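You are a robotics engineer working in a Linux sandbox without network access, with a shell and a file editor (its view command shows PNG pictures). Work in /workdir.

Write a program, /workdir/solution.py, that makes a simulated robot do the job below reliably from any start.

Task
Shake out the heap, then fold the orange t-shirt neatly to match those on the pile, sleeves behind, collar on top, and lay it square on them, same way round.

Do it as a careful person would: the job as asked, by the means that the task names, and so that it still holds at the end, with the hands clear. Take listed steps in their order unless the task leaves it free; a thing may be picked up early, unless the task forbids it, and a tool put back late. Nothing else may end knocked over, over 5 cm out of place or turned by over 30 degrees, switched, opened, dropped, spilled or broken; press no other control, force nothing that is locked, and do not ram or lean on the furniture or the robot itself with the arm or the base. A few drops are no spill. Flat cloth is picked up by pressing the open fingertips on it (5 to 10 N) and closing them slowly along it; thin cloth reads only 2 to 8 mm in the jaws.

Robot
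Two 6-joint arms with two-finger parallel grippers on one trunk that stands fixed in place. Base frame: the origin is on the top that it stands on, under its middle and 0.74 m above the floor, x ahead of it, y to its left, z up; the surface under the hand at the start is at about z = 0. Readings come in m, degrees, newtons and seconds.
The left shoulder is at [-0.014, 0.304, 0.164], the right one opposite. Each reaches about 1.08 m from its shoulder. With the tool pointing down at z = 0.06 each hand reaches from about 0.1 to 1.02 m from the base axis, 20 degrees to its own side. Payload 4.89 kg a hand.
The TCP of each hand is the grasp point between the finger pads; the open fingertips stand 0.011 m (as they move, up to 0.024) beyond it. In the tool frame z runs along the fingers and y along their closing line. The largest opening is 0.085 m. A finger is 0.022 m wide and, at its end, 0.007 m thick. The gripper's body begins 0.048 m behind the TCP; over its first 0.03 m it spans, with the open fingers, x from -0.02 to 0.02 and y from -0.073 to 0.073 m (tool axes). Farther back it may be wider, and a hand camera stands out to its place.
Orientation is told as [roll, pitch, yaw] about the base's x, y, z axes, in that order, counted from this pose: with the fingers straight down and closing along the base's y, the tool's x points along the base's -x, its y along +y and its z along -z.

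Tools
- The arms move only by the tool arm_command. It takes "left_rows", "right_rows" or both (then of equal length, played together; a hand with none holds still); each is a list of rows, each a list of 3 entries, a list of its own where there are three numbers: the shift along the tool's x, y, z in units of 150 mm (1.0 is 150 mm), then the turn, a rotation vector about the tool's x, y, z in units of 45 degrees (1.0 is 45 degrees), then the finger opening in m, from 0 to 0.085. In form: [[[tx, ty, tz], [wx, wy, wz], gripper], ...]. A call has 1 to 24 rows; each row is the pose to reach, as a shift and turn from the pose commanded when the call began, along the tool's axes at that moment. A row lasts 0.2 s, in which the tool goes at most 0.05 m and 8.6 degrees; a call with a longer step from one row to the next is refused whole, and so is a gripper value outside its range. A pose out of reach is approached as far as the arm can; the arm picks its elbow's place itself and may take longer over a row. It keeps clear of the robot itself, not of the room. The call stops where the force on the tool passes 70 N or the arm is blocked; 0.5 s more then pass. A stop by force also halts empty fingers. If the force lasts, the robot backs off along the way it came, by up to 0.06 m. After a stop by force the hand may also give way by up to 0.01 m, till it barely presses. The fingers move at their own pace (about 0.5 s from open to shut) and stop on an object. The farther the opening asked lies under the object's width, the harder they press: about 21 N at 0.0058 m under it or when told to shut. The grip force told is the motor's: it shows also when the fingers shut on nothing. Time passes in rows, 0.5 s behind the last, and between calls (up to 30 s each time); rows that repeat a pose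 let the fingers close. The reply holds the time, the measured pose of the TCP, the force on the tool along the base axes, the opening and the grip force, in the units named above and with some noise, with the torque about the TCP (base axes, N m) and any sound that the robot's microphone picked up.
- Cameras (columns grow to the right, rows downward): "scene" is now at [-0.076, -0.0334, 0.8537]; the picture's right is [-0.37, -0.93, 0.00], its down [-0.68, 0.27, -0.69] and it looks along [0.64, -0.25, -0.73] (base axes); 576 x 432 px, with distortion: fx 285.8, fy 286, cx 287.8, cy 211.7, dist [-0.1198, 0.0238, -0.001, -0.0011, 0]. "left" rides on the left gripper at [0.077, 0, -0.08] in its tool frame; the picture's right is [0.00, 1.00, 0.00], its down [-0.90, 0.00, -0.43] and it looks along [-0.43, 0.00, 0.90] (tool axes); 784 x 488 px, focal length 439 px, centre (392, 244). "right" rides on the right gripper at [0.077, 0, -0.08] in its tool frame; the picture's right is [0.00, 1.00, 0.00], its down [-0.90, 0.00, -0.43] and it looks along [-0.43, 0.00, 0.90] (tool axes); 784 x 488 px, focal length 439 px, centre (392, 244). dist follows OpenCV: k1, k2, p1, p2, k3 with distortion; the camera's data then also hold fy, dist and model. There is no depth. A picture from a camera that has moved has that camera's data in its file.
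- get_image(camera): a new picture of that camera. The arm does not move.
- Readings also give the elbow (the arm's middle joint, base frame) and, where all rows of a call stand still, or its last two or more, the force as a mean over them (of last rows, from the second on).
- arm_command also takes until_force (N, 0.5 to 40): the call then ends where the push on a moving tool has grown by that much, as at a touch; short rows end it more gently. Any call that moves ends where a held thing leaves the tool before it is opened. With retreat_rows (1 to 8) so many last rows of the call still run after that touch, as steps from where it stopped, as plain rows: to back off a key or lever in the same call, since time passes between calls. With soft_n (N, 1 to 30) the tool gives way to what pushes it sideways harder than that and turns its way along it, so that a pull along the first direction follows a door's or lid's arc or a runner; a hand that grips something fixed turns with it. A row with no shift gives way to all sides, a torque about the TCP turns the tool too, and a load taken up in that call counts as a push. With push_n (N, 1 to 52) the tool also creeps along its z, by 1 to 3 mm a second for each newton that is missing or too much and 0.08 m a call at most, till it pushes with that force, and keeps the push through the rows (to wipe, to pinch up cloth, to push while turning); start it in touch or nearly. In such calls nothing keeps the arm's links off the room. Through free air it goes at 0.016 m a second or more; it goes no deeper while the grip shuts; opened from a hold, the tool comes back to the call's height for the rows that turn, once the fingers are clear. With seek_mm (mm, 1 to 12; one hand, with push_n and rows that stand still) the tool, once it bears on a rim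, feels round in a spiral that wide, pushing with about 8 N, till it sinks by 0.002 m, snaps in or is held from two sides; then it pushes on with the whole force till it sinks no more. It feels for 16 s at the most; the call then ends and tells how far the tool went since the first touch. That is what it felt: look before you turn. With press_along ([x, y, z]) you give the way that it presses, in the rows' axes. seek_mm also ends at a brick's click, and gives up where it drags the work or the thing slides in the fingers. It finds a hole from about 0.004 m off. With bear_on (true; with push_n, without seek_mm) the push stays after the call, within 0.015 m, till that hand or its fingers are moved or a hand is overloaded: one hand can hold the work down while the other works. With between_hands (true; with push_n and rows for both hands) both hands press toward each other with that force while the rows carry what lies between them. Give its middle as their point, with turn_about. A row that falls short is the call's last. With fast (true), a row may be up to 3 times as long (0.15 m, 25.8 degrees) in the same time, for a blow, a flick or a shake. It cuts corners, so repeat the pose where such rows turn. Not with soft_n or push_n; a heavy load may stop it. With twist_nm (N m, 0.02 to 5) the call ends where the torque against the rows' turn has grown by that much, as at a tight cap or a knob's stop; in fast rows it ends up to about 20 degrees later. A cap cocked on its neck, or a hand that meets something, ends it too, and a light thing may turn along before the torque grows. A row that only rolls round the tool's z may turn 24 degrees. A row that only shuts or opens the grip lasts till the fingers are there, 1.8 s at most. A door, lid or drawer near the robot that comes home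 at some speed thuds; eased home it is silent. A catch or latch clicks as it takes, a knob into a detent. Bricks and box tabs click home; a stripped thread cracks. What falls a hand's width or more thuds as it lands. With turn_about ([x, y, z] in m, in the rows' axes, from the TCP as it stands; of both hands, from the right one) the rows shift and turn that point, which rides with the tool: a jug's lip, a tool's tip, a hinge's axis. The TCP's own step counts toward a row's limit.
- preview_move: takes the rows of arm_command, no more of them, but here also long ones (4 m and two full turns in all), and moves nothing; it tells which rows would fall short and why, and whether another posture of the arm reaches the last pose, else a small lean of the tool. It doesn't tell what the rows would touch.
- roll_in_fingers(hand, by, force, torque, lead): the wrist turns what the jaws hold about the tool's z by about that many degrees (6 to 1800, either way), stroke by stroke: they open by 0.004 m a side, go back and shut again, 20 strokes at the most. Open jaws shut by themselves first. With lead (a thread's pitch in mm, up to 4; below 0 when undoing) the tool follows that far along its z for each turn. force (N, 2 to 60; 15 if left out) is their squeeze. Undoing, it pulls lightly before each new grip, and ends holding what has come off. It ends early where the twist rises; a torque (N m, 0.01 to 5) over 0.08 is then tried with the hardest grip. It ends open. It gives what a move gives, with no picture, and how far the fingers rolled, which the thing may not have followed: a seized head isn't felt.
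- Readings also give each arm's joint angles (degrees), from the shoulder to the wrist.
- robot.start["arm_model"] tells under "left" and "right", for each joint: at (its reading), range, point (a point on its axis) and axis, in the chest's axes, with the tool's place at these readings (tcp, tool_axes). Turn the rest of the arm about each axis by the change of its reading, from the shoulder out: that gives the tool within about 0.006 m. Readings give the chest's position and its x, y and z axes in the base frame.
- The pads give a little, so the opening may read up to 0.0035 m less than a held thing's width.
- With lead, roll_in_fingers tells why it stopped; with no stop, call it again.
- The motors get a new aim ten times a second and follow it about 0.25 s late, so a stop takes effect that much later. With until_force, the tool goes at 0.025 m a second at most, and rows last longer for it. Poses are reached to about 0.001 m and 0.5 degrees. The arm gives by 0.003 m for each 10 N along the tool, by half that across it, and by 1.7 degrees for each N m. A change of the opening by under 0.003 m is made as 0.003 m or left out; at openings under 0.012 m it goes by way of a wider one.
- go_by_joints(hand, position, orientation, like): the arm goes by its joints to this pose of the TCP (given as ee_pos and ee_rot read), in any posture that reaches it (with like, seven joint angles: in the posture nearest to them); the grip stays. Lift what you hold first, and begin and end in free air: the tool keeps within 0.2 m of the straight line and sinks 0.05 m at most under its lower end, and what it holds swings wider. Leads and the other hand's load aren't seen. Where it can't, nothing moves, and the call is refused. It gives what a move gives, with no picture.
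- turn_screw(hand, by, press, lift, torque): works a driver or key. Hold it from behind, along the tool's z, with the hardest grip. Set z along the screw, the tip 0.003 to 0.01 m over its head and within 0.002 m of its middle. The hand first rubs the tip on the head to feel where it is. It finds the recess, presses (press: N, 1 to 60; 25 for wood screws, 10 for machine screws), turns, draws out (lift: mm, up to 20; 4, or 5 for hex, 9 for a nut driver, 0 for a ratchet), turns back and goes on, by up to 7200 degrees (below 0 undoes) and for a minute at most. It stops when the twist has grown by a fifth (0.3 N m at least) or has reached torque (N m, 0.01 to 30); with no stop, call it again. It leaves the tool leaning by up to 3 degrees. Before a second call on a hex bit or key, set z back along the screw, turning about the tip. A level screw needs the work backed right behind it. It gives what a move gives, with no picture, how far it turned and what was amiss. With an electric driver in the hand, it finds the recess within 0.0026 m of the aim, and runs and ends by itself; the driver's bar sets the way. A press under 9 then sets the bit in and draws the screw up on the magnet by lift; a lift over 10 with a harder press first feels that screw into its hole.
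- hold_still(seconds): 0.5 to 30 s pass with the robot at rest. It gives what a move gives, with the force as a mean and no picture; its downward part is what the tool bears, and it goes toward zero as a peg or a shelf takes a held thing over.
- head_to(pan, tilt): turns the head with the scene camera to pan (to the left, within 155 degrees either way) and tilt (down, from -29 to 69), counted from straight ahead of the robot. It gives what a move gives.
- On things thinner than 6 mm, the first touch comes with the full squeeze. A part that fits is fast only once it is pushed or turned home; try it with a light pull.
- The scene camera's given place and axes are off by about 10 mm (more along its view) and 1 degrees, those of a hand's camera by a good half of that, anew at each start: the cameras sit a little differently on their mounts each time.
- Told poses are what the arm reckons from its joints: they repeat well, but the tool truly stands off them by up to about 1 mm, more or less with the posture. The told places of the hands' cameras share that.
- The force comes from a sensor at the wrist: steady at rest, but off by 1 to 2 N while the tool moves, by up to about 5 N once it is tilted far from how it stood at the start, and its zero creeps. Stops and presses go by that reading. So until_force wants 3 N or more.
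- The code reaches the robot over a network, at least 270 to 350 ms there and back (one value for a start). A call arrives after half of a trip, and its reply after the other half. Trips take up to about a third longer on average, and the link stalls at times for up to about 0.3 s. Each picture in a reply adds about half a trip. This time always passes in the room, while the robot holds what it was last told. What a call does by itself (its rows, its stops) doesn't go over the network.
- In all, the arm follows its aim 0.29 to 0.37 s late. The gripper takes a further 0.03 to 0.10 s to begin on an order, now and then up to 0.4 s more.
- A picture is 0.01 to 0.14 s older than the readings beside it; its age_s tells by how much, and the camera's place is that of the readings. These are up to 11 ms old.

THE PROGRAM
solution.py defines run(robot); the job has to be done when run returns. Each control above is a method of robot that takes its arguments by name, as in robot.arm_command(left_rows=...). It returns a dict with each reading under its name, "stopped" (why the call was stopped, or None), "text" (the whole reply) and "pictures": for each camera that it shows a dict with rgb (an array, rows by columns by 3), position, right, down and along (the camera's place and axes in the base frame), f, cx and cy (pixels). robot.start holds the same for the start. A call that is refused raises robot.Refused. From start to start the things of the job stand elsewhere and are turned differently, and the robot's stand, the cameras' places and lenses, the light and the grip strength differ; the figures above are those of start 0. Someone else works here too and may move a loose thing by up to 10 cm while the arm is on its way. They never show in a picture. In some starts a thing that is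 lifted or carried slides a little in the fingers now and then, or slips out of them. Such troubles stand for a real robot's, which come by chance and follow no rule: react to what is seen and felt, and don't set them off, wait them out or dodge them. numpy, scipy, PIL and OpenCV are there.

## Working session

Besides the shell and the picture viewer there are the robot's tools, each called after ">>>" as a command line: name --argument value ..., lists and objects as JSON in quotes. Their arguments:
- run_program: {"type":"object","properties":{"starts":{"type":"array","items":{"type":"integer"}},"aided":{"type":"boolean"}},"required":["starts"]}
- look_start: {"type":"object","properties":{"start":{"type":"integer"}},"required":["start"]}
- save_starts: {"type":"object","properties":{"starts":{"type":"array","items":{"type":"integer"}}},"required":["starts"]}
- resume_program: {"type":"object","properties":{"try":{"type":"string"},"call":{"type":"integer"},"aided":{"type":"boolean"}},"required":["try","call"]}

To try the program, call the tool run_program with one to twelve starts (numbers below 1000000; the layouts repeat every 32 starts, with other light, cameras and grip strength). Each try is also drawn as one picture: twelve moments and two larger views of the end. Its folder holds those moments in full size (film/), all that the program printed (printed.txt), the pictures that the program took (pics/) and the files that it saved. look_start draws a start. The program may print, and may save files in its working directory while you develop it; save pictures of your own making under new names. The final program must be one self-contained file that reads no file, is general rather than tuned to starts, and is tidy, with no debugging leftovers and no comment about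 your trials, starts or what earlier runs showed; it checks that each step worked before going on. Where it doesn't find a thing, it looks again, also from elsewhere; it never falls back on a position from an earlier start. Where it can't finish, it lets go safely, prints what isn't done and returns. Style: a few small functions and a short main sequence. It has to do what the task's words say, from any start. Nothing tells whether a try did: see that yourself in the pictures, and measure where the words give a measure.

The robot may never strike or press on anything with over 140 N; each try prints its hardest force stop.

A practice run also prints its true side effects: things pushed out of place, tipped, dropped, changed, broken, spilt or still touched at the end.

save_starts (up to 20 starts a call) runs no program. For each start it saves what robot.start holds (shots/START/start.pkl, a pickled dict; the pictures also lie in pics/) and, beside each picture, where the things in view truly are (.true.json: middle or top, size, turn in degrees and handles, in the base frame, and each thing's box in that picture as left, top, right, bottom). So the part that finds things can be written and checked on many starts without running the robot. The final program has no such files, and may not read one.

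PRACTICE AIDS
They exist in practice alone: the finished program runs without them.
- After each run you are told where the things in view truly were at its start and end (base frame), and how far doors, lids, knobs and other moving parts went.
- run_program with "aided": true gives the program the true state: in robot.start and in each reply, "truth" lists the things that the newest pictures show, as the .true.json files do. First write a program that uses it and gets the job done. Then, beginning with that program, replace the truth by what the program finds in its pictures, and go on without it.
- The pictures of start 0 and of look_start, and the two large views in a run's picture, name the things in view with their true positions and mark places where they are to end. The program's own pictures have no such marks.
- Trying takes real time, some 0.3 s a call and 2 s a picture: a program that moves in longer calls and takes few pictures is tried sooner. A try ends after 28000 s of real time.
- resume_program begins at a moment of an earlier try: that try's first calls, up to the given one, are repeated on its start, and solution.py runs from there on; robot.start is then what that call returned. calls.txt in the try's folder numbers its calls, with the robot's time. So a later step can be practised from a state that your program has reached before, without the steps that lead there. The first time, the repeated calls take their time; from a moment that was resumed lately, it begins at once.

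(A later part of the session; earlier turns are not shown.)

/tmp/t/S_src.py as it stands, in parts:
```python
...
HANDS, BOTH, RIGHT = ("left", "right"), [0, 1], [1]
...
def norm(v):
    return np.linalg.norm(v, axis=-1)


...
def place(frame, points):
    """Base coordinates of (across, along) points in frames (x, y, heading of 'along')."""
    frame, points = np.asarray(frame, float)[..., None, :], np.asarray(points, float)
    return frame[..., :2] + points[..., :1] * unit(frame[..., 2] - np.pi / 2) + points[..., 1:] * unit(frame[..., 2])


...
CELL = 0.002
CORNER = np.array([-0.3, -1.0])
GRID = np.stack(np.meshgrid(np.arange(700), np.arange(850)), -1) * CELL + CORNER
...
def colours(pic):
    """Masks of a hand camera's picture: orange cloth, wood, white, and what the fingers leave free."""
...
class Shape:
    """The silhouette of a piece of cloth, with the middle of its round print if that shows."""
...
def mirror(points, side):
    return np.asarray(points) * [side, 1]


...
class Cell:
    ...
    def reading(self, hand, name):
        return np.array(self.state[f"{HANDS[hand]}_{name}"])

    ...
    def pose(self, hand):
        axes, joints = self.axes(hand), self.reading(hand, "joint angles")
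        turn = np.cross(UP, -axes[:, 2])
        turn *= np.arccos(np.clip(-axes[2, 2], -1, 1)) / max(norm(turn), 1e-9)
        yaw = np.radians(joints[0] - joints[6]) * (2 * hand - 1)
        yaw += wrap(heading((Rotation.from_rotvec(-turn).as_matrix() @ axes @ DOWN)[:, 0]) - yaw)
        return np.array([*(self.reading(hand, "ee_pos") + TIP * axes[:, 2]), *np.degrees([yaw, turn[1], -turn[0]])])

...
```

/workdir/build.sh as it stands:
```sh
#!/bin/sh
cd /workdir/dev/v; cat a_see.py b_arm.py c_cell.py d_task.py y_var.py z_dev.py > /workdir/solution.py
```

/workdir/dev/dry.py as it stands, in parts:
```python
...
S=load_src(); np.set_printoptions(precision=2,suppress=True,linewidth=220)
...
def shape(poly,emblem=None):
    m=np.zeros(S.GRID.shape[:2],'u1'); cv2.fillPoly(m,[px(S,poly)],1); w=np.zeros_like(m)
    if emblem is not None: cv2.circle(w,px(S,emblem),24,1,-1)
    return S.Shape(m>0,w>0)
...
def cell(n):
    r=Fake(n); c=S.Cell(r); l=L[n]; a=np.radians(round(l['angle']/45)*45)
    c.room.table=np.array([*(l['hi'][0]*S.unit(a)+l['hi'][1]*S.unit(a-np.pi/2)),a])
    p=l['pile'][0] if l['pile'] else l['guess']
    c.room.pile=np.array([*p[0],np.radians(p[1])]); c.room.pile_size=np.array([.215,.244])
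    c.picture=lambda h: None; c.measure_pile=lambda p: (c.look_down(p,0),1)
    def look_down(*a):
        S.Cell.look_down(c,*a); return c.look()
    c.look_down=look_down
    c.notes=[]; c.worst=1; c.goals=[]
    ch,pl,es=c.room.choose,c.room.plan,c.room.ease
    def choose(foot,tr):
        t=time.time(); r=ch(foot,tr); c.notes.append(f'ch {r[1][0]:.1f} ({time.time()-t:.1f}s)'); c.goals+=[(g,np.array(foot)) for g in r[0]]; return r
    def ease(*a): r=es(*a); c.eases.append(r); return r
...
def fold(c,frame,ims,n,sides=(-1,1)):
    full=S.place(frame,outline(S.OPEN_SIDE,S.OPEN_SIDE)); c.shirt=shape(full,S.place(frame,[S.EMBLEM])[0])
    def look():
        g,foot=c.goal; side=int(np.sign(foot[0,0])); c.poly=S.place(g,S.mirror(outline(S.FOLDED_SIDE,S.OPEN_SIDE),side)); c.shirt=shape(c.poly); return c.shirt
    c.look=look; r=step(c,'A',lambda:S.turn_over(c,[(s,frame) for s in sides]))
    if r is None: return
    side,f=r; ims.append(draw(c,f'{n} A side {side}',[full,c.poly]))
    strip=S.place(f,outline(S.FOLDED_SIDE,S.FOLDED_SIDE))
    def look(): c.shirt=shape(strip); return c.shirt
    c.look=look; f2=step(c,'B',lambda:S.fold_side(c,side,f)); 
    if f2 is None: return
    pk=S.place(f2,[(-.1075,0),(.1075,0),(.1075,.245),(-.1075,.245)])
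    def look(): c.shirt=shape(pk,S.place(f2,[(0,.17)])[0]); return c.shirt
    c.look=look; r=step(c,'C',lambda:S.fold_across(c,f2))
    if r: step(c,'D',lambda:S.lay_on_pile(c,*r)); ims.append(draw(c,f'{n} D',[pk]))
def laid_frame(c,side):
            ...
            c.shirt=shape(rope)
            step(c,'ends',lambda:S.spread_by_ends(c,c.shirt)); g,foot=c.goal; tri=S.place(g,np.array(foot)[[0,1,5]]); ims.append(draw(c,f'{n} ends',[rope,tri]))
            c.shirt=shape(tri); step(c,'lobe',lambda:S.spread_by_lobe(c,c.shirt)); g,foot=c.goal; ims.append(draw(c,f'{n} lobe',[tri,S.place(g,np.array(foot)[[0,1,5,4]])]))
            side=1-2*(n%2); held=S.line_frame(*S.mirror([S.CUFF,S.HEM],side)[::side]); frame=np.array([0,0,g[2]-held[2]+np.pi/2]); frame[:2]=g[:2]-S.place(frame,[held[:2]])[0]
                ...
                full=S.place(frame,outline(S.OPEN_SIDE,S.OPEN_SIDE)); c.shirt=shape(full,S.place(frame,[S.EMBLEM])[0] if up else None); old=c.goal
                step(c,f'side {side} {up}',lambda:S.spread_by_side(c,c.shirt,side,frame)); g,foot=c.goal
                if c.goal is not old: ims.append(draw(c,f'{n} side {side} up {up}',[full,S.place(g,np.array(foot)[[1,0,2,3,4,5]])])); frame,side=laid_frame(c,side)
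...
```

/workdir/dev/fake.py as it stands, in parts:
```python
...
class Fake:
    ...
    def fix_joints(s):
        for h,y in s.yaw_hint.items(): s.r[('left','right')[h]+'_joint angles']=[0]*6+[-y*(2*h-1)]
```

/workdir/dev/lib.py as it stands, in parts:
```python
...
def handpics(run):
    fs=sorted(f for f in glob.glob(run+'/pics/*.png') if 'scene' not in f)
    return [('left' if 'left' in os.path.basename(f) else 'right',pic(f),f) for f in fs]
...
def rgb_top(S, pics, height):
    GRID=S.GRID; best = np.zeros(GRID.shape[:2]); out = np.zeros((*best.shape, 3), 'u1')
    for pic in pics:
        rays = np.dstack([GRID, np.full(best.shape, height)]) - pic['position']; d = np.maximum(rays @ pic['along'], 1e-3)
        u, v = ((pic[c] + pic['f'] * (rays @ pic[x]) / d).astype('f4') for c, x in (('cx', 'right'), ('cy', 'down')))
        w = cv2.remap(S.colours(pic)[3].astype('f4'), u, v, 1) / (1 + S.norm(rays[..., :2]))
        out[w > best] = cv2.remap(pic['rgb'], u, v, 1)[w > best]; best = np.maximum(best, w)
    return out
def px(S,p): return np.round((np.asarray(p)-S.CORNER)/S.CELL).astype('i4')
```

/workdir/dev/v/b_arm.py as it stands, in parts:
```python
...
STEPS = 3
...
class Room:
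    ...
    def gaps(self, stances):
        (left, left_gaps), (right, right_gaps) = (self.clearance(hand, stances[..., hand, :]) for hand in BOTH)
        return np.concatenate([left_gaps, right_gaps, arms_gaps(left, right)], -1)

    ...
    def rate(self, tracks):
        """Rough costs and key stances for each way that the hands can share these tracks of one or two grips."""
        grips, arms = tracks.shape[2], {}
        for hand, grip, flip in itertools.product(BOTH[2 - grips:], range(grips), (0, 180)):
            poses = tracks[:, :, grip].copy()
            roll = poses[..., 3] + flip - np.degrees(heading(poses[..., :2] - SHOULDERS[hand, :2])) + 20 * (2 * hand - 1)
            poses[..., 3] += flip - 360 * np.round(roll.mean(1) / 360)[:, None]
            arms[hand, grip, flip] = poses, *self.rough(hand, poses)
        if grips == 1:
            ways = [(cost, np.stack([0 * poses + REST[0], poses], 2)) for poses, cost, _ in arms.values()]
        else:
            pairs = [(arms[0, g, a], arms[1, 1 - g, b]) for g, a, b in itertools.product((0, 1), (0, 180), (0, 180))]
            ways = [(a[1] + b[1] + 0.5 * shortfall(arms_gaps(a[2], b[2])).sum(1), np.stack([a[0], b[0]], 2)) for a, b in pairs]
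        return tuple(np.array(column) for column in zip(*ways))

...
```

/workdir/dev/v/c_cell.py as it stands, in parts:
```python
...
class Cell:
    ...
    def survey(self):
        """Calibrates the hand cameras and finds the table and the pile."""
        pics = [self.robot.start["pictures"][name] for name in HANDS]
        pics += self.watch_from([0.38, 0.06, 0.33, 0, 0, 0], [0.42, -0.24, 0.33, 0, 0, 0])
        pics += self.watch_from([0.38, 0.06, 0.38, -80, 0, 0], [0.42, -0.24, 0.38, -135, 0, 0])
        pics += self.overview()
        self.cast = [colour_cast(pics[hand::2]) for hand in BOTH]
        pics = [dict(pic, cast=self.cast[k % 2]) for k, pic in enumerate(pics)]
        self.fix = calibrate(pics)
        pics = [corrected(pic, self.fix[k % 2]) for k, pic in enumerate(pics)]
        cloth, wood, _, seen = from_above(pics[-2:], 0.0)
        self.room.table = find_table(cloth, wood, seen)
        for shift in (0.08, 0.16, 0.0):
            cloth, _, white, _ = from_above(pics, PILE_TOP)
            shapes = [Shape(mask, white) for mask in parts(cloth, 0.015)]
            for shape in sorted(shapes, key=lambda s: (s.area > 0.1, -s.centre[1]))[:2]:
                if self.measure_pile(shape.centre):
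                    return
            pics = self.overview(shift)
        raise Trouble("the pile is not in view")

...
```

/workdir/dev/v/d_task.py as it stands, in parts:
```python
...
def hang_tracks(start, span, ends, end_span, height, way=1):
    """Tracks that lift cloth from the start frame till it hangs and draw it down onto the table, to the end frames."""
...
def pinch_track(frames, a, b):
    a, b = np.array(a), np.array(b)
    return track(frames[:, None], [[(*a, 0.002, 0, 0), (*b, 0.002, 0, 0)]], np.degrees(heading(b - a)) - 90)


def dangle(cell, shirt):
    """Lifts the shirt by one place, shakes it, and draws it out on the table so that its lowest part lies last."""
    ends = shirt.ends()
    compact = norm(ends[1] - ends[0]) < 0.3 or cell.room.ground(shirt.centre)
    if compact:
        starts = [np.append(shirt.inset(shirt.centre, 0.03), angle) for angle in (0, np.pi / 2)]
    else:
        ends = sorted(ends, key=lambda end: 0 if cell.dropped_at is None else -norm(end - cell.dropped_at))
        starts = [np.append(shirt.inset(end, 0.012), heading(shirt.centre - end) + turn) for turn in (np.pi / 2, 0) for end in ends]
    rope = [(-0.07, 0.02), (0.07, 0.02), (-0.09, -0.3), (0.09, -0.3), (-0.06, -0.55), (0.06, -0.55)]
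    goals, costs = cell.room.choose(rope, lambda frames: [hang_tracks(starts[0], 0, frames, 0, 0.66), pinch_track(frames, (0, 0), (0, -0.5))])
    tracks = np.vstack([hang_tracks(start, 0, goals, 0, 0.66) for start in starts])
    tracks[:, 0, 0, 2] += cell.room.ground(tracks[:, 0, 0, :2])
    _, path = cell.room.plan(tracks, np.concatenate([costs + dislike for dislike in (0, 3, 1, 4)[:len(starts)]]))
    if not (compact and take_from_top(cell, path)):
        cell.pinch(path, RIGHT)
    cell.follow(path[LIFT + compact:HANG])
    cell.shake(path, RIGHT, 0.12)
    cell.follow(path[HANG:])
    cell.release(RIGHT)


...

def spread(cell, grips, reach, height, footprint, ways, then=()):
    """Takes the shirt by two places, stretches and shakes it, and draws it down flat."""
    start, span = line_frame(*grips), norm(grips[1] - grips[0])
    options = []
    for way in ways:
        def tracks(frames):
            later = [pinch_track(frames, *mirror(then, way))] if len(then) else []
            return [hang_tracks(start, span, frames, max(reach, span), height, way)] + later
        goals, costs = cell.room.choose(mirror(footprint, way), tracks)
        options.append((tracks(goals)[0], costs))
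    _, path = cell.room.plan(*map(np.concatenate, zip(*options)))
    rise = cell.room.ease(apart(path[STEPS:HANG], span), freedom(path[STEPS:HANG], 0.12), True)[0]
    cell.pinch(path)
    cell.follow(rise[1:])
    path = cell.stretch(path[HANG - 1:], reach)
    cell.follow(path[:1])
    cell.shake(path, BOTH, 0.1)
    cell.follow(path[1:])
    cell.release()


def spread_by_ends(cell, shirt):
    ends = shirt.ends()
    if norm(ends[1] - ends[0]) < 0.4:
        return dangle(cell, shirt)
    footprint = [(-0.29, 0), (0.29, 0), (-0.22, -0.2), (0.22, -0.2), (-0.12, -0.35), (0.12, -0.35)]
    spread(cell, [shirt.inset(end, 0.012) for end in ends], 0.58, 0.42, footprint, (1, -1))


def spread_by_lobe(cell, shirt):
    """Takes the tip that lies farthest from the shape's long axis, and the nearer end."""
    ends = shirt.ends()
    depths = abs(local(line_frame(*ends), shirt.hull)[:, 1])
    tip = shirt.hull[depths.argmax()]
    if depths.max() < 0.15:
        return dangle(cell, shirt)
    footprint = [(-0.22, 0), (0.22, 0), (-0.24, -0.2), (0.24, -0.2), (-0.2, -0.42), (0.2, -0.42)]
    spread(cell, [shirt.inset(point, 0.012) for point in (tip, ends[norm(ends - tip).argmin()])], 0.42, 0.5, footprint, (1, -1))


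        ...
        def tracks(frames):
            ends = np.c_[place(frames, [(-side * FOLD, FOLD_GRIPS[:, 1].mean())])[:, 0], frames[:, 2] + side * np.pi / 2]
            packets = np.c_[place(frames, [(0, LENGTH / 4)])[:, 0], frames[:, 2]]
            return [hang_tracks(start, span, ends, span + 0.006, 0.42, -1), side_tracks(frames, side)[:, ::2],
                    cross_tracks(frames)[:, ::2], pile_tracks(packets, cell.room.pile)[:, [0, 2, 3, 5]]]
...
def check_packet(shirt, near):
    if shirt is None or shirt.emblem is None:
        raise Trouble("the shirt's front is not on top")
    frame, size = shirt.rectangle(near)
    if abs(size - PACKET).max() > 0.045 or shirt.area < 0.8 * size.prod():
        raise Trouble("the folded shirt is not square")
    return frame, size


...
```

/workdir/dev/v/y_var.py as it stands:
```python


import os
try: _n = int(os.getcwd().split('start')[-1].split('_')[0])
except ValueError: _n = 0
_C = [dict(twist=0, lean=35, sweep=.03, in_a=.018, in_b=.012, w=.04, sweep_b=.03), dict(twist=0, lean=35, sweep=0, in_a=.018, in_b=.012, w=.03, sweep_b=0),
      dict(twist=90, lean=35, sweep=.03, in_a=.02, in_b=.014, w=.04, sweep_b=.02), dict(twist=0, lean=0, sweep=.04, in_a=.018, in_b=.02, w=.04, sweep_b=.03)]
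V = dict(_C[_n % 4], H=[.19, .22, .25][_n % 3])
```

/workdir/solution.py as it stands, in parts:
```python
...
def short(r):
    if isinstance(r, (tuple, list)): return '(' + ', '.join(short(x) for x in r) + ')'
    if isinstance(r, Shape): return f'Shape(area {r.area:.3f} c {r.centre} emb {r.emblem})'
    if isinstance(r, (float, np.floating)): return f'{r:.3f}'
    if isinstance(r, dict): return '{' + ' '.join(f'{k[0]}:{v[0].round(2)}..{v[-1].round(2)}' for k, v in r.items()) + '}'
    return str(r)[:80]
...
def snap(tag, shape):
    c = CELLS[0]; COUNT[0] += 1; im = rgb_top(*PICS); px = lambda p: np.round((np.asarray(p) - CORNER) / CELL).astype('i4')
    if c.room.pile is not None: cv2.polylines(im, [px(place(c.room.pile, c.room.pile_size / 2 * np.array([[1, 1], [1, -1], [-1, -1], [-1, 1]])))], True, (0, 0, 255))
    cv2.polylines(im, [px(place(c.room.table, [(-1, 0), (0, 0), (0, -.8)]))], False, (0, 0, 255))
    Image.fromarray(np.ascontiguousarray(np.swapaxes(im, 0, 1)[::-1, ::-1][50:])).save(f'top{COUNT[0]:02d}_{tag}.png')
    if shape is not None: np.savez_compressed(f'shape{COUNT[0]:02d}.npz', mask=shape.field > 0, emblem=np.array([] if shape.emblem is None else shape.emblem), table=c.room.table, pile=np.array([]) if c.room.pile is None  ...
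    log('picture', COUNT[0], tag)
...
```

View /tmp/m.jpg

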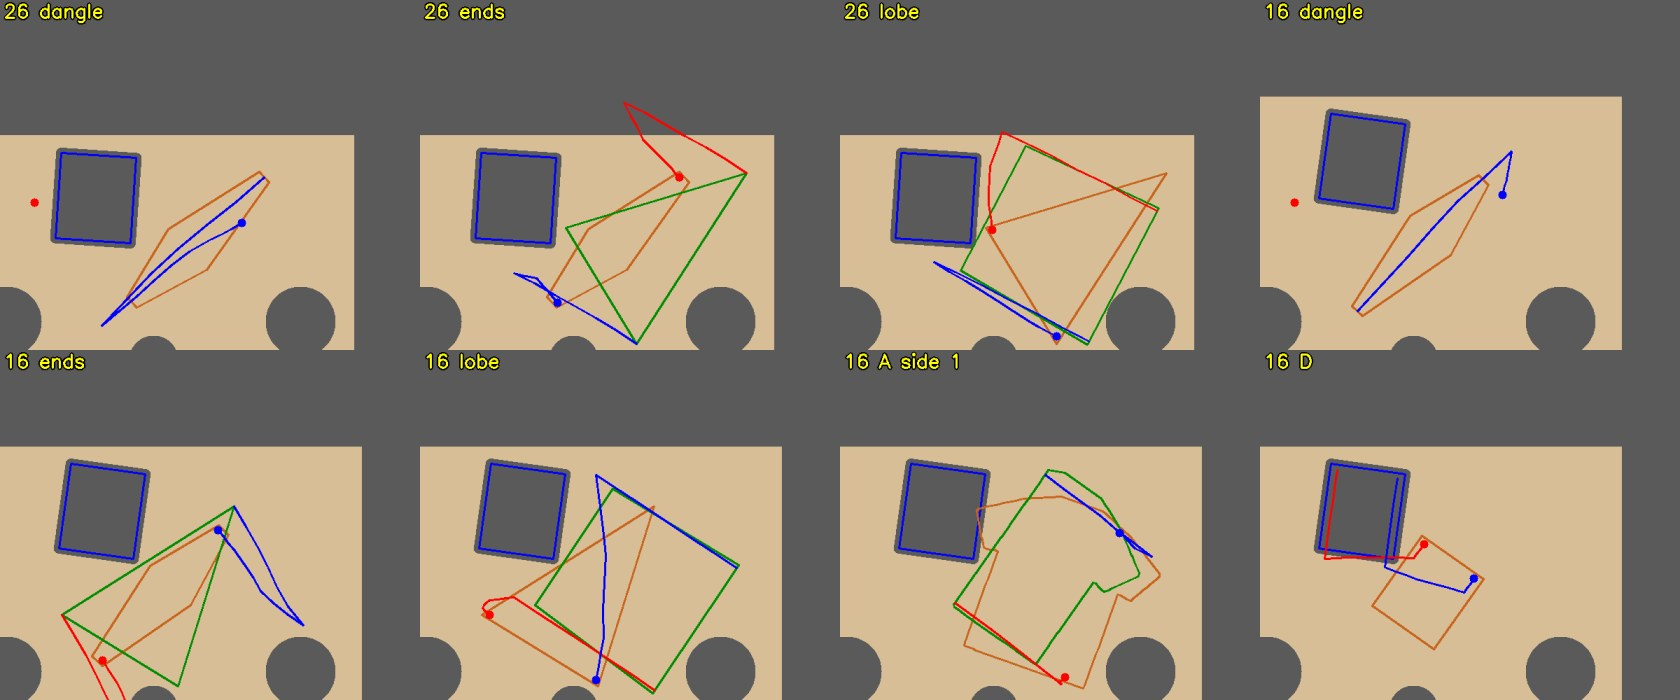

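```bash
cd /workdir/dev/v && python3 - <<'EOF'
def sub(f,a,b):
    s=open(f).read(); assert s.count(a)>=1,(f,a); open(f,'w').write(s.replace(a,b))
sub('b_arm.py','        return tuple(np.array(column) for column in zip(*ways))','''        costs, stances = map(np.array, zip(*ways))
        return costs + (np.ptp(tracks[:, :, 0, 3], axis=1) / 90) ** 3, stances''')
sub('d_task.py','''            later = [pinch_track(frames, *mirror(then, way))] if len(then) else []
            return [hang_tracks(start, span, frames, max(reach, span), height, way)] + later''','''            return [hang_tracks(start, span, frames, max(reach, span), height, way), pinch_track(frames, *mirror(then, way))]''')
sub('d_task.py','footprint, ways, then=()):','footprint, ways, then):')
sub('d_task.py','0.58, 0.42, footprint, (1, -1))','0.58, 0.42, footprint, (1, -1), footprint[:2])')
sub('d_task.py','0.42, 0.5, footprint, (1, -1))','0.42, 0.5, footprint, (1, -1), footprint[:2])')
EOF
cat > z_dev.py <<'EOF'


# ======== development hooks
import os, time, pickle, traceback
from PIL import Image
np.set_printoptions(suppress=True, precision=3, linewidth=250)
T0 = time.time(); CELLS = []; COUNT = [0]; PICS = []; CALLS = [0]
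class Enough(BaseException): pass
def log(*a):
    t = CELLS[0].state['time'] if CELLS else 0
    with open('log.txt', 'a') as f: f.write(f'[{time.time()-T0:5.0f} {t:4.0f} #{CALLS[0]}] ' + ' '.join(map(str, a)) + '\n')
def hands(c): return ' '.join(f"{'lr'[h]}{c.pose(h)[:3].round(3)}{c.pose(h)[3:].round(0)} F{c.reading(h, 'contact_force').round(0)} w{c.reading(h, 'gripper_width')}" for h in BOTH)
def short(r):
    if isinstance(r, (tuple, list)): return '(' + ', '.join(short(x) for x in r) + ')'
    if isinstance(r, Shape): return f'Shape(area {r.area:.3f} c {r.centre} emb {r.emblem})'
    if isinstance(r, (float, np.floating)): return f'{r:.3f}'
    if isinstance(r, np.ndarray) and r.ndim > 1: return str(r.shape)
    return str(r)[:80]
def hook(owner, name, before=False, state=False):
    f = owner[name] if isinstance(owner, dict) else getattr(owner, name)
    def g(*a, **k):
        if before: log('>>', name)
        try: r = f(*a, **k)
        except Trouble as e: log('!!', name, e); raise
        if r is not None or state: log(name, short(r) if r is not None else '', hands(CELLS[0]) if state else '')
        return r
    owner.__setitem__(name, g) if isinstance(owner, dict) else setattr(owner, name, g)
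def rgb_top(pics, height):
    best = np.zeros(GRID.shape[:2]); out = np.zeros((*best.shape, 3), 'u1')
    for pic in pics:
        rays = np.dstack([GRID, np.full(best.shape, height)]) - pic['position']; d = np.maximum(rays @ pic['along'], 1e-3)
        u, v = ((pic[c] + pic['f'] * (rays @ pic[x]) / d).astype('f4') for c, x in (('cx', 'right'), ('cy', 'down')))
        w = cv2.remap(colours(pic)[3].astype('f4'), u, v, 1) / (1 + norm(rays[..., :2]))
        out[w > best] = cv2.remap(pic['rgb'], u, v, 1)[w > best]; best = np.maximum(best, w)
    return out
_fa = from_above
def from_above(pics, height):
    PICS[:] = [pics, height]; return _fa(pics, height)
def snap(tag, shape):
    c = CELLS[0]; COUNT[0] += 1; im = rgb_top(*PICS); px = lambda p: np.round((np.asarray(p) - CORNER) / CELL).astype('i4')
    if c.room.pile is not None: cv2.polylines(im, [px(place(c.room.pile, c.room.pile_size / 2 * np.array([[1, 1], [1, -1], [-1, -1], [-1, 1]])))], True, (0, 0, 255))
    cv2.polylines(im, [px(place(c.room.table, [(-1, 0), (0, 0), (0, -.8)]))], False, (0, 0, 255))
    Image.fromarray(np.ascontiguousarray(np.swapaxes(im, 0, 1)[::-1, ::-1][50:])).save(f'top{COUNT[0]:02d}_{tag}.png')
    pickle.dump(dict(mask=None if shape is None else np.packbits(shape.field > 0), emblem=None if shape is None else shape.emblem, table=c.room.table, pile=c.room.pile, size=c.room.pile_size,
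                     height=PICS[1], pics=[dict(p, rgb=cv2.imencode('.jpg', p['rgb'], [1, 97])[1]) for p in PICS[0]]), open(f'view{COUNT[0]:02d}.pkl', 'wb'))
    log('picture', COUNT[0], tag)
_look, _down, _init, _send, _pic = Cell.look, Cell.look_down, Cell.__init__, Cell.send, Cell.picture
def look(c):
    s = _look(c); snap('look', s)
    if time.time() - T0 > V.get('cap', 1e9): raise Enough
    return s
def look_down(c, *a): s = _down(c, *a); snap('down', s); return s
def init(c, r): _init(c, r); CELLS[:] = [c]
def picture(c, h): CALLS[0] += 1; return _pic(c, h)
def send(c, path, hs=BOTH, **k):
    CALLS[0] += 1; gap = c.room.gaps(np.array(path))
    try: _send(c, path, hs, **k)
    finally:
        odd = [l[:200] for l in c.state['text'].split('\n') if 'reach' in l or 'sound' in l or 'heard' in l]
        if c.state['stopped'] or odd or gap.min() < -.012: log('  call:', (c.state['stopped'] or '')[:200], *odd, f'model {gap.min():.3f} k{gap.min(0).argmin()}', hands(c))
Cell.look, Cell.look_down, Cell.__init__, Cell.send, Cell.picture = look, look_down, init, send, picture
_aim = Cell.aim
def aim(c, path, hs):
    old = path[STEPS, :, :2].copy(); _aim(c, path, hs); log('aim', *(path[STEPS, :, :2] - old))
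Cell.aim = aim
_rel = Cell.release
def release(c, *a): log('release', hands(c)); _rel(c, *a)
Cell.release = release
for n in ('pinch', 'stretch'): hook(Cell, n, state=True)
for n in ('look', 'look_down'): hook(Cell, n)
for n in ('fit', 'rectangle'): hook(Shape, n)
for n in ('plan', 'choose'): hook(Room, n)
for n in ('find_table',): hook(globals(), n)
hook(globals(), 'take_from_top', state=True)
for n in ('dangle', 'spread_by_ends', 'spread_by_lobe', 'spread_by_side', 'turn_over', 'fold_side', 'fold_across', 'lay_on_pile'): hook(globals(), n, True)
_run = run
def run(robot):
    try: _run(robot)
    except Enough: log('time cap')
    except Exception: log(traceback.format_exc()); raise
    log('end')
EOF
sed -i 's/^V = dict(_C\[_n % 4\], H=\[.19, .22, .25\]\[_n % 3\])/V = dict(_C[_n % 4], H=[.19, .22, .25][_n % 3], cap=2100)/' y_var.py; cd /workdir; sh build.sh; python3 dev/dry.py 0 1 9 | cut -c1-200
cat > /tmp/t/p8.py <<'EOF'
# the built file end to end, with recorded pictures standing in
import sys,os; sys.path[:0]=['/workdir','/workdir/dev']
os.makedirs('/tmp/dry/x_start7',exist_ok=True); os.chdir('/tmp/dry/x_start7'); os.system('rm -f log.txt')
from lib import *; from fake import Fake; import solution as S
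hp=handpics('/workdir/runs/006_start7'); r=Fake(7); r.start['pictures']={h:p for h,p,_ in hp[:2]}; q={h:[p for hh,p,_ in hp[2:8] if hh==h] for h in S.HANDS}
def get_image(camera): return dict(r.r,pictures={camera:q[camera].pop(0) if len(q[camera])>1 else q[camera][0]})
r.get_image=get_image; send=S.Cell.send
def s2(c,path,hs=S.BOTH,**k): send(c,path,hs,**k); r.yaw_hint={h:np.array(path)[-1,h,3] for h in hs}; r.fix_joints()
S.Cell.send=s2
def mp(c,near): c.look_down(near,.03); c.room.pile=np.array([.265,.192,.77]); c.room.pile_size=S.PACKET; return True
S.Cell.measure_pile=mp
S.run(r); print(open('log.txt').read())
EOF
python3 /tmp/t/p8.py | cut -c1-220
```

```text
0
    A ch 0.6 (3.0s) ch 1.4 (3.2s) pl#6 4 0.009 (1,0.4s) worst 0.009 30s cpu 7
    B pl#0 1 0.011 (1,0.3s) worst 0.012 21s cpu 1
    C pl#0 5 0.007 (2,0.4s) worst 0.003 33s cpu 1
    D pl#0 0 0.011 (1,0.3s) worst 0.012 34s cpu 1
1
    A ch 0.6 (3.2s) ch 0.6 (3.4s) pl#6 6 0.009 (1,0.3s) worst 0.009 32s cpu 7
    B pl#0 2 0.011 (1,0.2s) worst 0.011 16s cpu 0
    C pl#0 6 0.009 (8,1.8s) worst 0.009 23s cpu 2
    D pl#0 0 0.012 (1,0.2s) worst 0.012 34s cpu 1
9
    A ch 1.1 (3.3s) ch 0.9 (3.2s) pl#6 5 0.008 (2,0.6s) worst 0.008 32s cpu 7
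    B pl#0 1 0.012 (1,0.4s) worst 0.012 22s cpu 1
    C pl#0 4 0.008 (1,0.2s) worst 0.008 30s cpu 1
    D pl#0 0 0.012 (1,0.3s) worst 0.012 34s cpu 1
not done: the shirt did not come down flat
[    4   14 #10] find_table [ 0.913 -0.228  0.785] 
[    5   17 #12] picture 1 down
[    5   17 #12] look_down Shape(area 0.043 c [0.275 0.184] emb [0.305 0.229]) 
[    5   19 #15] picture 2 look
[    5   19 #15] look Shape(area 0.190 c [ 0.468 -0.304] emb [ 0.418 -0.254]) 
[    6   19 #15] fit ([ 0.65  -0.48   2.371], 1.000) 
[    6   19 #15] fit ([ 0.648 -0.482  2.365], 1.000) 
[    6   19 #15] >> turn_over
[    9   19 #15] choose ((6, 3), [0.255 0.258 0.27  0.282 0.282 0.289]) 
[   12   19 #15] choose ((6, 3), [0.108 0.118 0.146 0.205 0.205 0.233]) 
[   13   19 #15] plan (0, (19, 2, 6)) 
[   13   24 #18] aim [0. 0.] [0. 0.]
[   13   27 #20] pinch  l[ 0.234 -0.254  0.002][-43.  -0.  -0.] F[0. 0. 0.] w0.003 r[ 0.556 -0.556  0.006][-43. -17.  16.] F[0. 0. 0.] w0.003
[   13   37 #23] release l[0.586 0.037 0.014][-86.  -0.  -0.] F[0. 0. 0.] w0.003 r[ 0.616 -0.409  0.014][-86.  -6.   5.] F[0. 0. 0.] w0.003
[   14   47 #29] picture 3 look
[   14   47 #29] look Shape(area 0.190 c [ 0.468 -0.304] emb [ 0.418 -0.254]) 
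[   14   47 #29] fit ([ 0.602 -0.509  1.849], 0.400) 
[   14   47 #29] !! turn_over the shirt did not come down flat
[   14   47 #29] end
```

```bash
cd /workdir; ls; ls dev dev/v runs; wc -l dev/v/*.py solution.py
```

```text
build.sh
dev
pics
runs
shots
solution.py
start0
dev:
base.py
cal.py
dbg.py
dry.py
e1.py
e2.py
e3.py
fake.py
geo.py
kin.py
layouts.pkl
lib.py
mont.py
p_move.py
p_see.py
p_see2.py
tops.py
v

dev/v:
a_see.py
b_arm.py
c_cell.py
d_task.py
y_var.py
z_dev.py

runs:
002_start1
004_start0
005_start10
005_start12
005_start15
005_start19
005_start4
005_start6
005_start7
005_start8
006_start10
006_start11
006_start12
006_start13
006_start19
006_start20
006_start23
006_start27
006_start4
006_start6
006_start7
006_start8
  226 dev/v/a_see.py
  209 dev/v/b_arm.py
  216 dev/v/c_cell.py
  248 dev/v/d_task.py
    8 dev/v/y_var.py
   81 dev/v/z_dev.py
  988 solution.py
 1976 total
```

```bash
cd /workdir/dev/v; cat a_see.py
```

```text
"""Shakes out a t-shirt, folds it like those on the pile and lays it on them."""
import itertools

import cv2
import numpy as np
from scipy import ndimage, optimize
from scipy.spatial.transform import Rotation

HANDS, BOTH, RIGHT = ("left", "right"), [0, 1], [1]
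UP, RISE = np.eye(3)[2], np.eye(6)[2]
OPEN = 0.085


class Trouble(Exception):
    """A step did not work."""


def unit(angle):
    return np.stack([np.cos(angle), np.sin(angle)], -1)


def heading(v):
    return np.arctan2(v[..., 1], v[..., 0])


def norm(v):
    return np.linalg.norm(v, axis=-1)


def wrap(angle):
    return (angle + np.pi) % (2 * np.pi) - np.pi


def place(frame, points):
    """Base coordinates of (across, along) points in frames (x, y, heading of 'along')."""
    frame, points = np.asarray(frame, float)[..., None, :], np.asarray(points, float)
    return frame[..., :2] + points[..., :1] * unit(frame[..., 2] - np.pi / 2) + points[..., 1:] * unit(frame[..., 2])


def local(frame, points):
    return (points - frame[:2]) @ unit(frame[2] - np.array([np.pi / 2, 0])).T


# ---------------------------------------------------------------- pictures

CELL = 0.002
CORNER = np.array([-0.3, -1.0])
GRID = np.stack(np.meshgrid(np.arange(700), np.arange(850)), -1) * CELL + CORNER


def sample(image, points):
    cells = np.clip(np.round((points - CORNER) / CELL).astype(int), 0, np.array(image.shape[::-1]) - 1)
    return image[cells[..., 1], cells[..., 0]]


def corrected(pic, fix):
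    axes = np.array([pic["right"], pic["down"], pic["along"]])
    right, down, along = Rotation.from_rotvec(fix[3:]).as_matrix() @ axes
    return dict(pic, position=pic["position"] + fix[:3] @ axes, right=right, down=down, along=along)


def on_table(pic, pixels):
    rays = (pixels - [pic["cx"], pic["cy"]]) / pic["f"] @ np.array([pic["right"], pic["down"]]) + pic["along"]
    return (pic["position"] - rays * pic["position"][2] / rays[:, 2:])[:, :2]


def tints(pic):
    """Per pixel: how red, how yellow and how bright it is."""
    log = np.log(cv2.GaussianBlur(pic["rgb"].astype("f4"), (0, 0), 1.0) + 4)
    return np.dstack([log[..., 0] - log[..., 1], log[..., 0] - log[..., 2], log[..., 0]])


def colour_cast(pics):
    """The camera's tint, read off its grey fingers."""
    return np.min([np.median(tints(pic)[400:470, np.r_[110:160, 625:675]], axis=(0, 1)) for pic in pics], axis=0) * [1, 1, 0]


def colours(pic):
    """Masks of a hand camera's picture: orange cloth, wood, white, and what the fingers leave free."""
    red, yellow, bright = (tints(pic) - pic["cast"]).transpose(2, 0, 1)
    free = np.ones(red.shape, bool)
    free[315:, 30:255] = free[315:, 528:755] = False
    warm = free & (yellow > 0.17) & (bright > 3.5)
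    cloth = warm & (red > 0.33) & (yellow > 0.55)
    return cloth, warm & ~cloth, free & ~warm & (bright > 4.3), free


def calibrate(pics):
    """How each hand camera sits on its mount, from the table's grain in pictures taken by turns."""
    sift, marks, pairs = cv2.SIFT_create(1500, contrastThreshold=0.005), [], []
    for pic in pics:
        wood = cv2.erode(colours(pic)[1].astype("u1"), np.ones((9, 9)))
        keys, codes = sift.detectAndCompute(cv2.GaussianBlur(pic["rgb"][..., 1], (0, 0), 1.0), wood)
        marks.append((np.array([key.pt for key in keys]), codes))
    for i, j in itertools.combinations([k for k, mark in enumerate(marks) if len(mark[0]) > 4], 2):
        near = norm(on_table(pics[i], marks[i][0])[:, None] - on_table(pics[j], marks[j][0])) < 0.04
        found = cv2.BFMatcher().knnMatch(marks[i][1], marks[j][1], 2, near.astype("u1"))
        good = [m[0] for m in found if len(m) == 2 and m[0].distance < min(0.7 * m[1].distance, 220)]
        pairs.append((i, j, marks[i][0][[m.queryIdx for m in good]], marks[j][0][[m.trainIdx for m in good]]))

    def misfit(x):
        fixed = [corrected(pic, x.reshape(2, 6)[k % 2]) for k, pic in enumerate(pics)]
        return np.concatenate([(on_table(fixed[i], a) - on_table(fixed[j], b)).ravel() for i, j, a, b in pairs] + [0.1 * x])
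    x = np.zeros(12)
    for scale in (0.004, 0.001):
        x = optimize.least_squares(misfit, x, loss="cauchy", f_scale=scale).x
    return x.reshape(2, 6)


def from_above(pics, height):
    """The masks on a level plane, each place taken from the picture that sees it best."""
    best, masks = np.zeros(GRID.shape[:2]), np.zeros((*GRID.shape[:2], 4), bool)
    for pic in pics:
        rays = np.dstack([GRID, np.full(best.shape, height)]) - pic["position"]
        depth = np.maximum(rays @ pic["along"], 1e-3)
        u, v = ((pic[c] + pic["f"] * (rays @ pic[axis]) / depth).astype("f4") for c, axis in (("cx", "right"), ("cy", "down")))
        seen = cv2.remap(np.dstack(colours(pic)).astype("f4"), u, v, cv2.INTER_LINEAR) > 0.5
        worth = seen[..., 3] * np.where(seen[..., :3].any(-1), 1, 0.3) / (1 + norm(rays[..., :2]))
        masks[worth > best] = seen[worth > best]
        best = np.maximum(best, worth)
    cloth, wood, white, seen = masks.transpose(2, 0, 1)
    disc = cv2.getStructuringElement(cv2.MORPH_ELLIPSE, (51, 51))
    cloth = ndimage.binary_opening(cloth, iterations=2)
    white = white & ndimage.binary_fill_holes(cv2.morphologyEx(cloth.astype("u1"), cv2.MORPH_CLOSE, disc))
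    return ndimage.binary_fill_holes(ndimage.binary_closing(cloth | white, iterations=2)), wood, white, seen


def parts(mask, least=0.004):
    labels, _ = ndimage.label(ndimage.binary_opening(mask, iterations=2))
    areas = np.bincount(labels.ravel()) * CELL ** 2
    return [labels == k for k in np.argsort(-areas) if k and areas[k] > least]


def find_table(cloth, wood, seen):
    """A frame on the table's far right corner, with 'along' pointing over the far edge."""
    tops = parts(ndimage.binary_opening(ndimage.binary_closing(cloth | wood, iterations=3), iterations=6), 0.1)
    if not tops:
        raise Trouble("the table is not in view")
    rim = GRID[tops[0] & ~ndimage.binary_erosion(tops[0]) & ndimage.binary_erosion(seen, iterations=10)]

    def edge(angle):
        reach = rim @ unit(angle)
        counts, bins = np.histogram(reach, np.arange(GRID[tops[0]].mean(0) @ unit(angle) + 0.1, 1.5, 0.002))
        counts = np.convolve(counts, [1, 2, 3, 2, 1], "same")
        return counts.max(), bins[counts.argmax()] + 0.001
    angle = max(np.radians(np.arange(-25, 65, 0.5)), key=lambda a: edge(a)[0] + edge(a - np.pi / 2)[0])
    return np.array([*(edge(angle)[1] * unit(angle) + edge(angle - np.pi / 2)[1] * unit(angle - np.pi / 2)), angle])


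class Shape:
    """The silhouette of a piece of cloth, with the middle of its round print if that shows."""

    def __init__(self, mask, white):
        self.points, self.area = GRID[mask], mask.sum() * CELL ** 2
        self.centre = self.points.mean(0)
        self.field = CELL * (ndimage.distance_transform_edt(mask) - ndimage.distance_transform_edt(~mask))
        self.hull = cv2.convexHull(self.points.astype("f4"))[:, 0].astype(float)
        prints = parts(ndimage.binary_fill_holes(ndimage.binary_closing(white & mask, iterations=3)), 0.002)
        self.emblem = GRID[prints[0]].mean(0) if prints else None

    def depth(self, points):
        """How far the points lie inside the outline."""
        return ndimage.map_coordinates(self.field, np.moveaxis((points - CORNER) / CELL, -1, 0)[::-1], order=1, mode="nearest")

    def inset(self, point, depth):
        """The place nearest to the point that lies this far inside the outline."""
        inner = self.points[sample(self.field, self.points) >= min(depth, self.field.max())]
        return inner[norm(inner - point).argmin()]

    def ends(self):
        gaps = norm(self.hull[:, None] - self.hull)
        return self.hull[list(np.unravel_index(gaps.argmax(), gaps.shape))]

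    def rectangle(self, near):
        """The frame and size of the rectangle that the shape fills best, headed about as given."""
        def bounds(angle):
            return np.percentile(local(np.array([0, 0, angle]), self.points[::3]), [1, 99], axis=0)
        angle = min(near + np.radians(np.arange(-45, 45)), key=lambda a: np.ptp(bounds(a), axis=0).prod())
        return np.array([*place([0, 0, angle], [bounds(angle).mean(0)])[0], angle]), np.ptp(bounds(angle), axis=0) / 0.98

    def fit(self, outline, frame):
        """The frame near the given one that lays the outline on the shape's, and the share that matches."""
        for scale in (0.02, 0.005):
            frame = optimize.least_squares(lambda f: self.depth(place(f, outline)), frame, loss="cauchy", f_scale=scale).x
        return frame, np.mean(abs(self.depth(place(frame, outline))) < 0.012)


# ---------------------------------------------------------------- the shirt's pattern

def dense(corners, step=0.012):
    corners = np.array(corners, float)
    run = np.append(0, np.cumsum(norm(np.diff(corners, axis=0))))
    return np.stack([np.interp(np.arange(0, run[-1], step), run, c) for c in corners.T], -1)


def filled(points):
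    """Places spread over the area that the points span."""
    hull = cv2.convexHull(np.array(points, "f4"))[:, 0]
    rim = dense([*hull, hull[0]], 0.09)
    return np.vstack([hull, rim, (rim[::2] + rim.mean(0)) / 2, rim.mean(0)])


FOLD, LENGTH, EMBLEM = 0.1075, 0.49, np.array([0.0, 0.322])
OPEN_SIDE = dense([(0.06, 0), (0.182, 0), (0.182, 0.29), (0.222, 0.28), (0.28, 0.38), (0.16, 0.455), (0.058, 0.498)])
FOLDED_SIDE = dense([(0.03, 0), (FOLD, 0), (FOLD, 0.475), (0.058, 0.498)])
CUFF, HEM = np.array([0.255, 0.368]), np.array([0.167, 0.016])
FOLD_GRIPS, PACKET = np.array([(0.128, 0.455), (0.12, 0.014)]), np.array([2 * FOLD, LENGTH / 2])


def mirror(points, side):
    return np.asarray(points) * [side, 1]


def find_sides(shirt):
    """For the shirt's left and right side, best first: the share of its outline that shows, the side, the frame."""
    spots = shirt.centre + np.stack(np.meshgrid(*[np.arange(-0.15, 0.151, 0.015)] * 2), -1).reshape(-1, 2)
    normals = np.gradient(OPEN_SIDE, axis=0)[:, ::-1] * [1, -1]
    normals *= 0.018 / norm(normals)[:, None]
    found = []
    for side in (-1, 1):
        frames = np.vstack([np.c_[spots - place([0, 0, angle], [(0.1 * side, 0.25)]), np.full(len(spots), angle)]
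                            for angle in np.radians(np.arange(0, 360, 5))])
        inner, outer = (sample(shirt.field, place(frames, mirror(OPEN_SIDE + k * normals, side))) for k in (-1, 1))
        frame, share = shirt.fit(mirror(OPEN_SIDE, side), frames[((inner > 0) & (outer < 0)).sum(1).argmax()])
        found.append((share, side, frame))
    return sorted(found, key=lambda item: -item[0])
```

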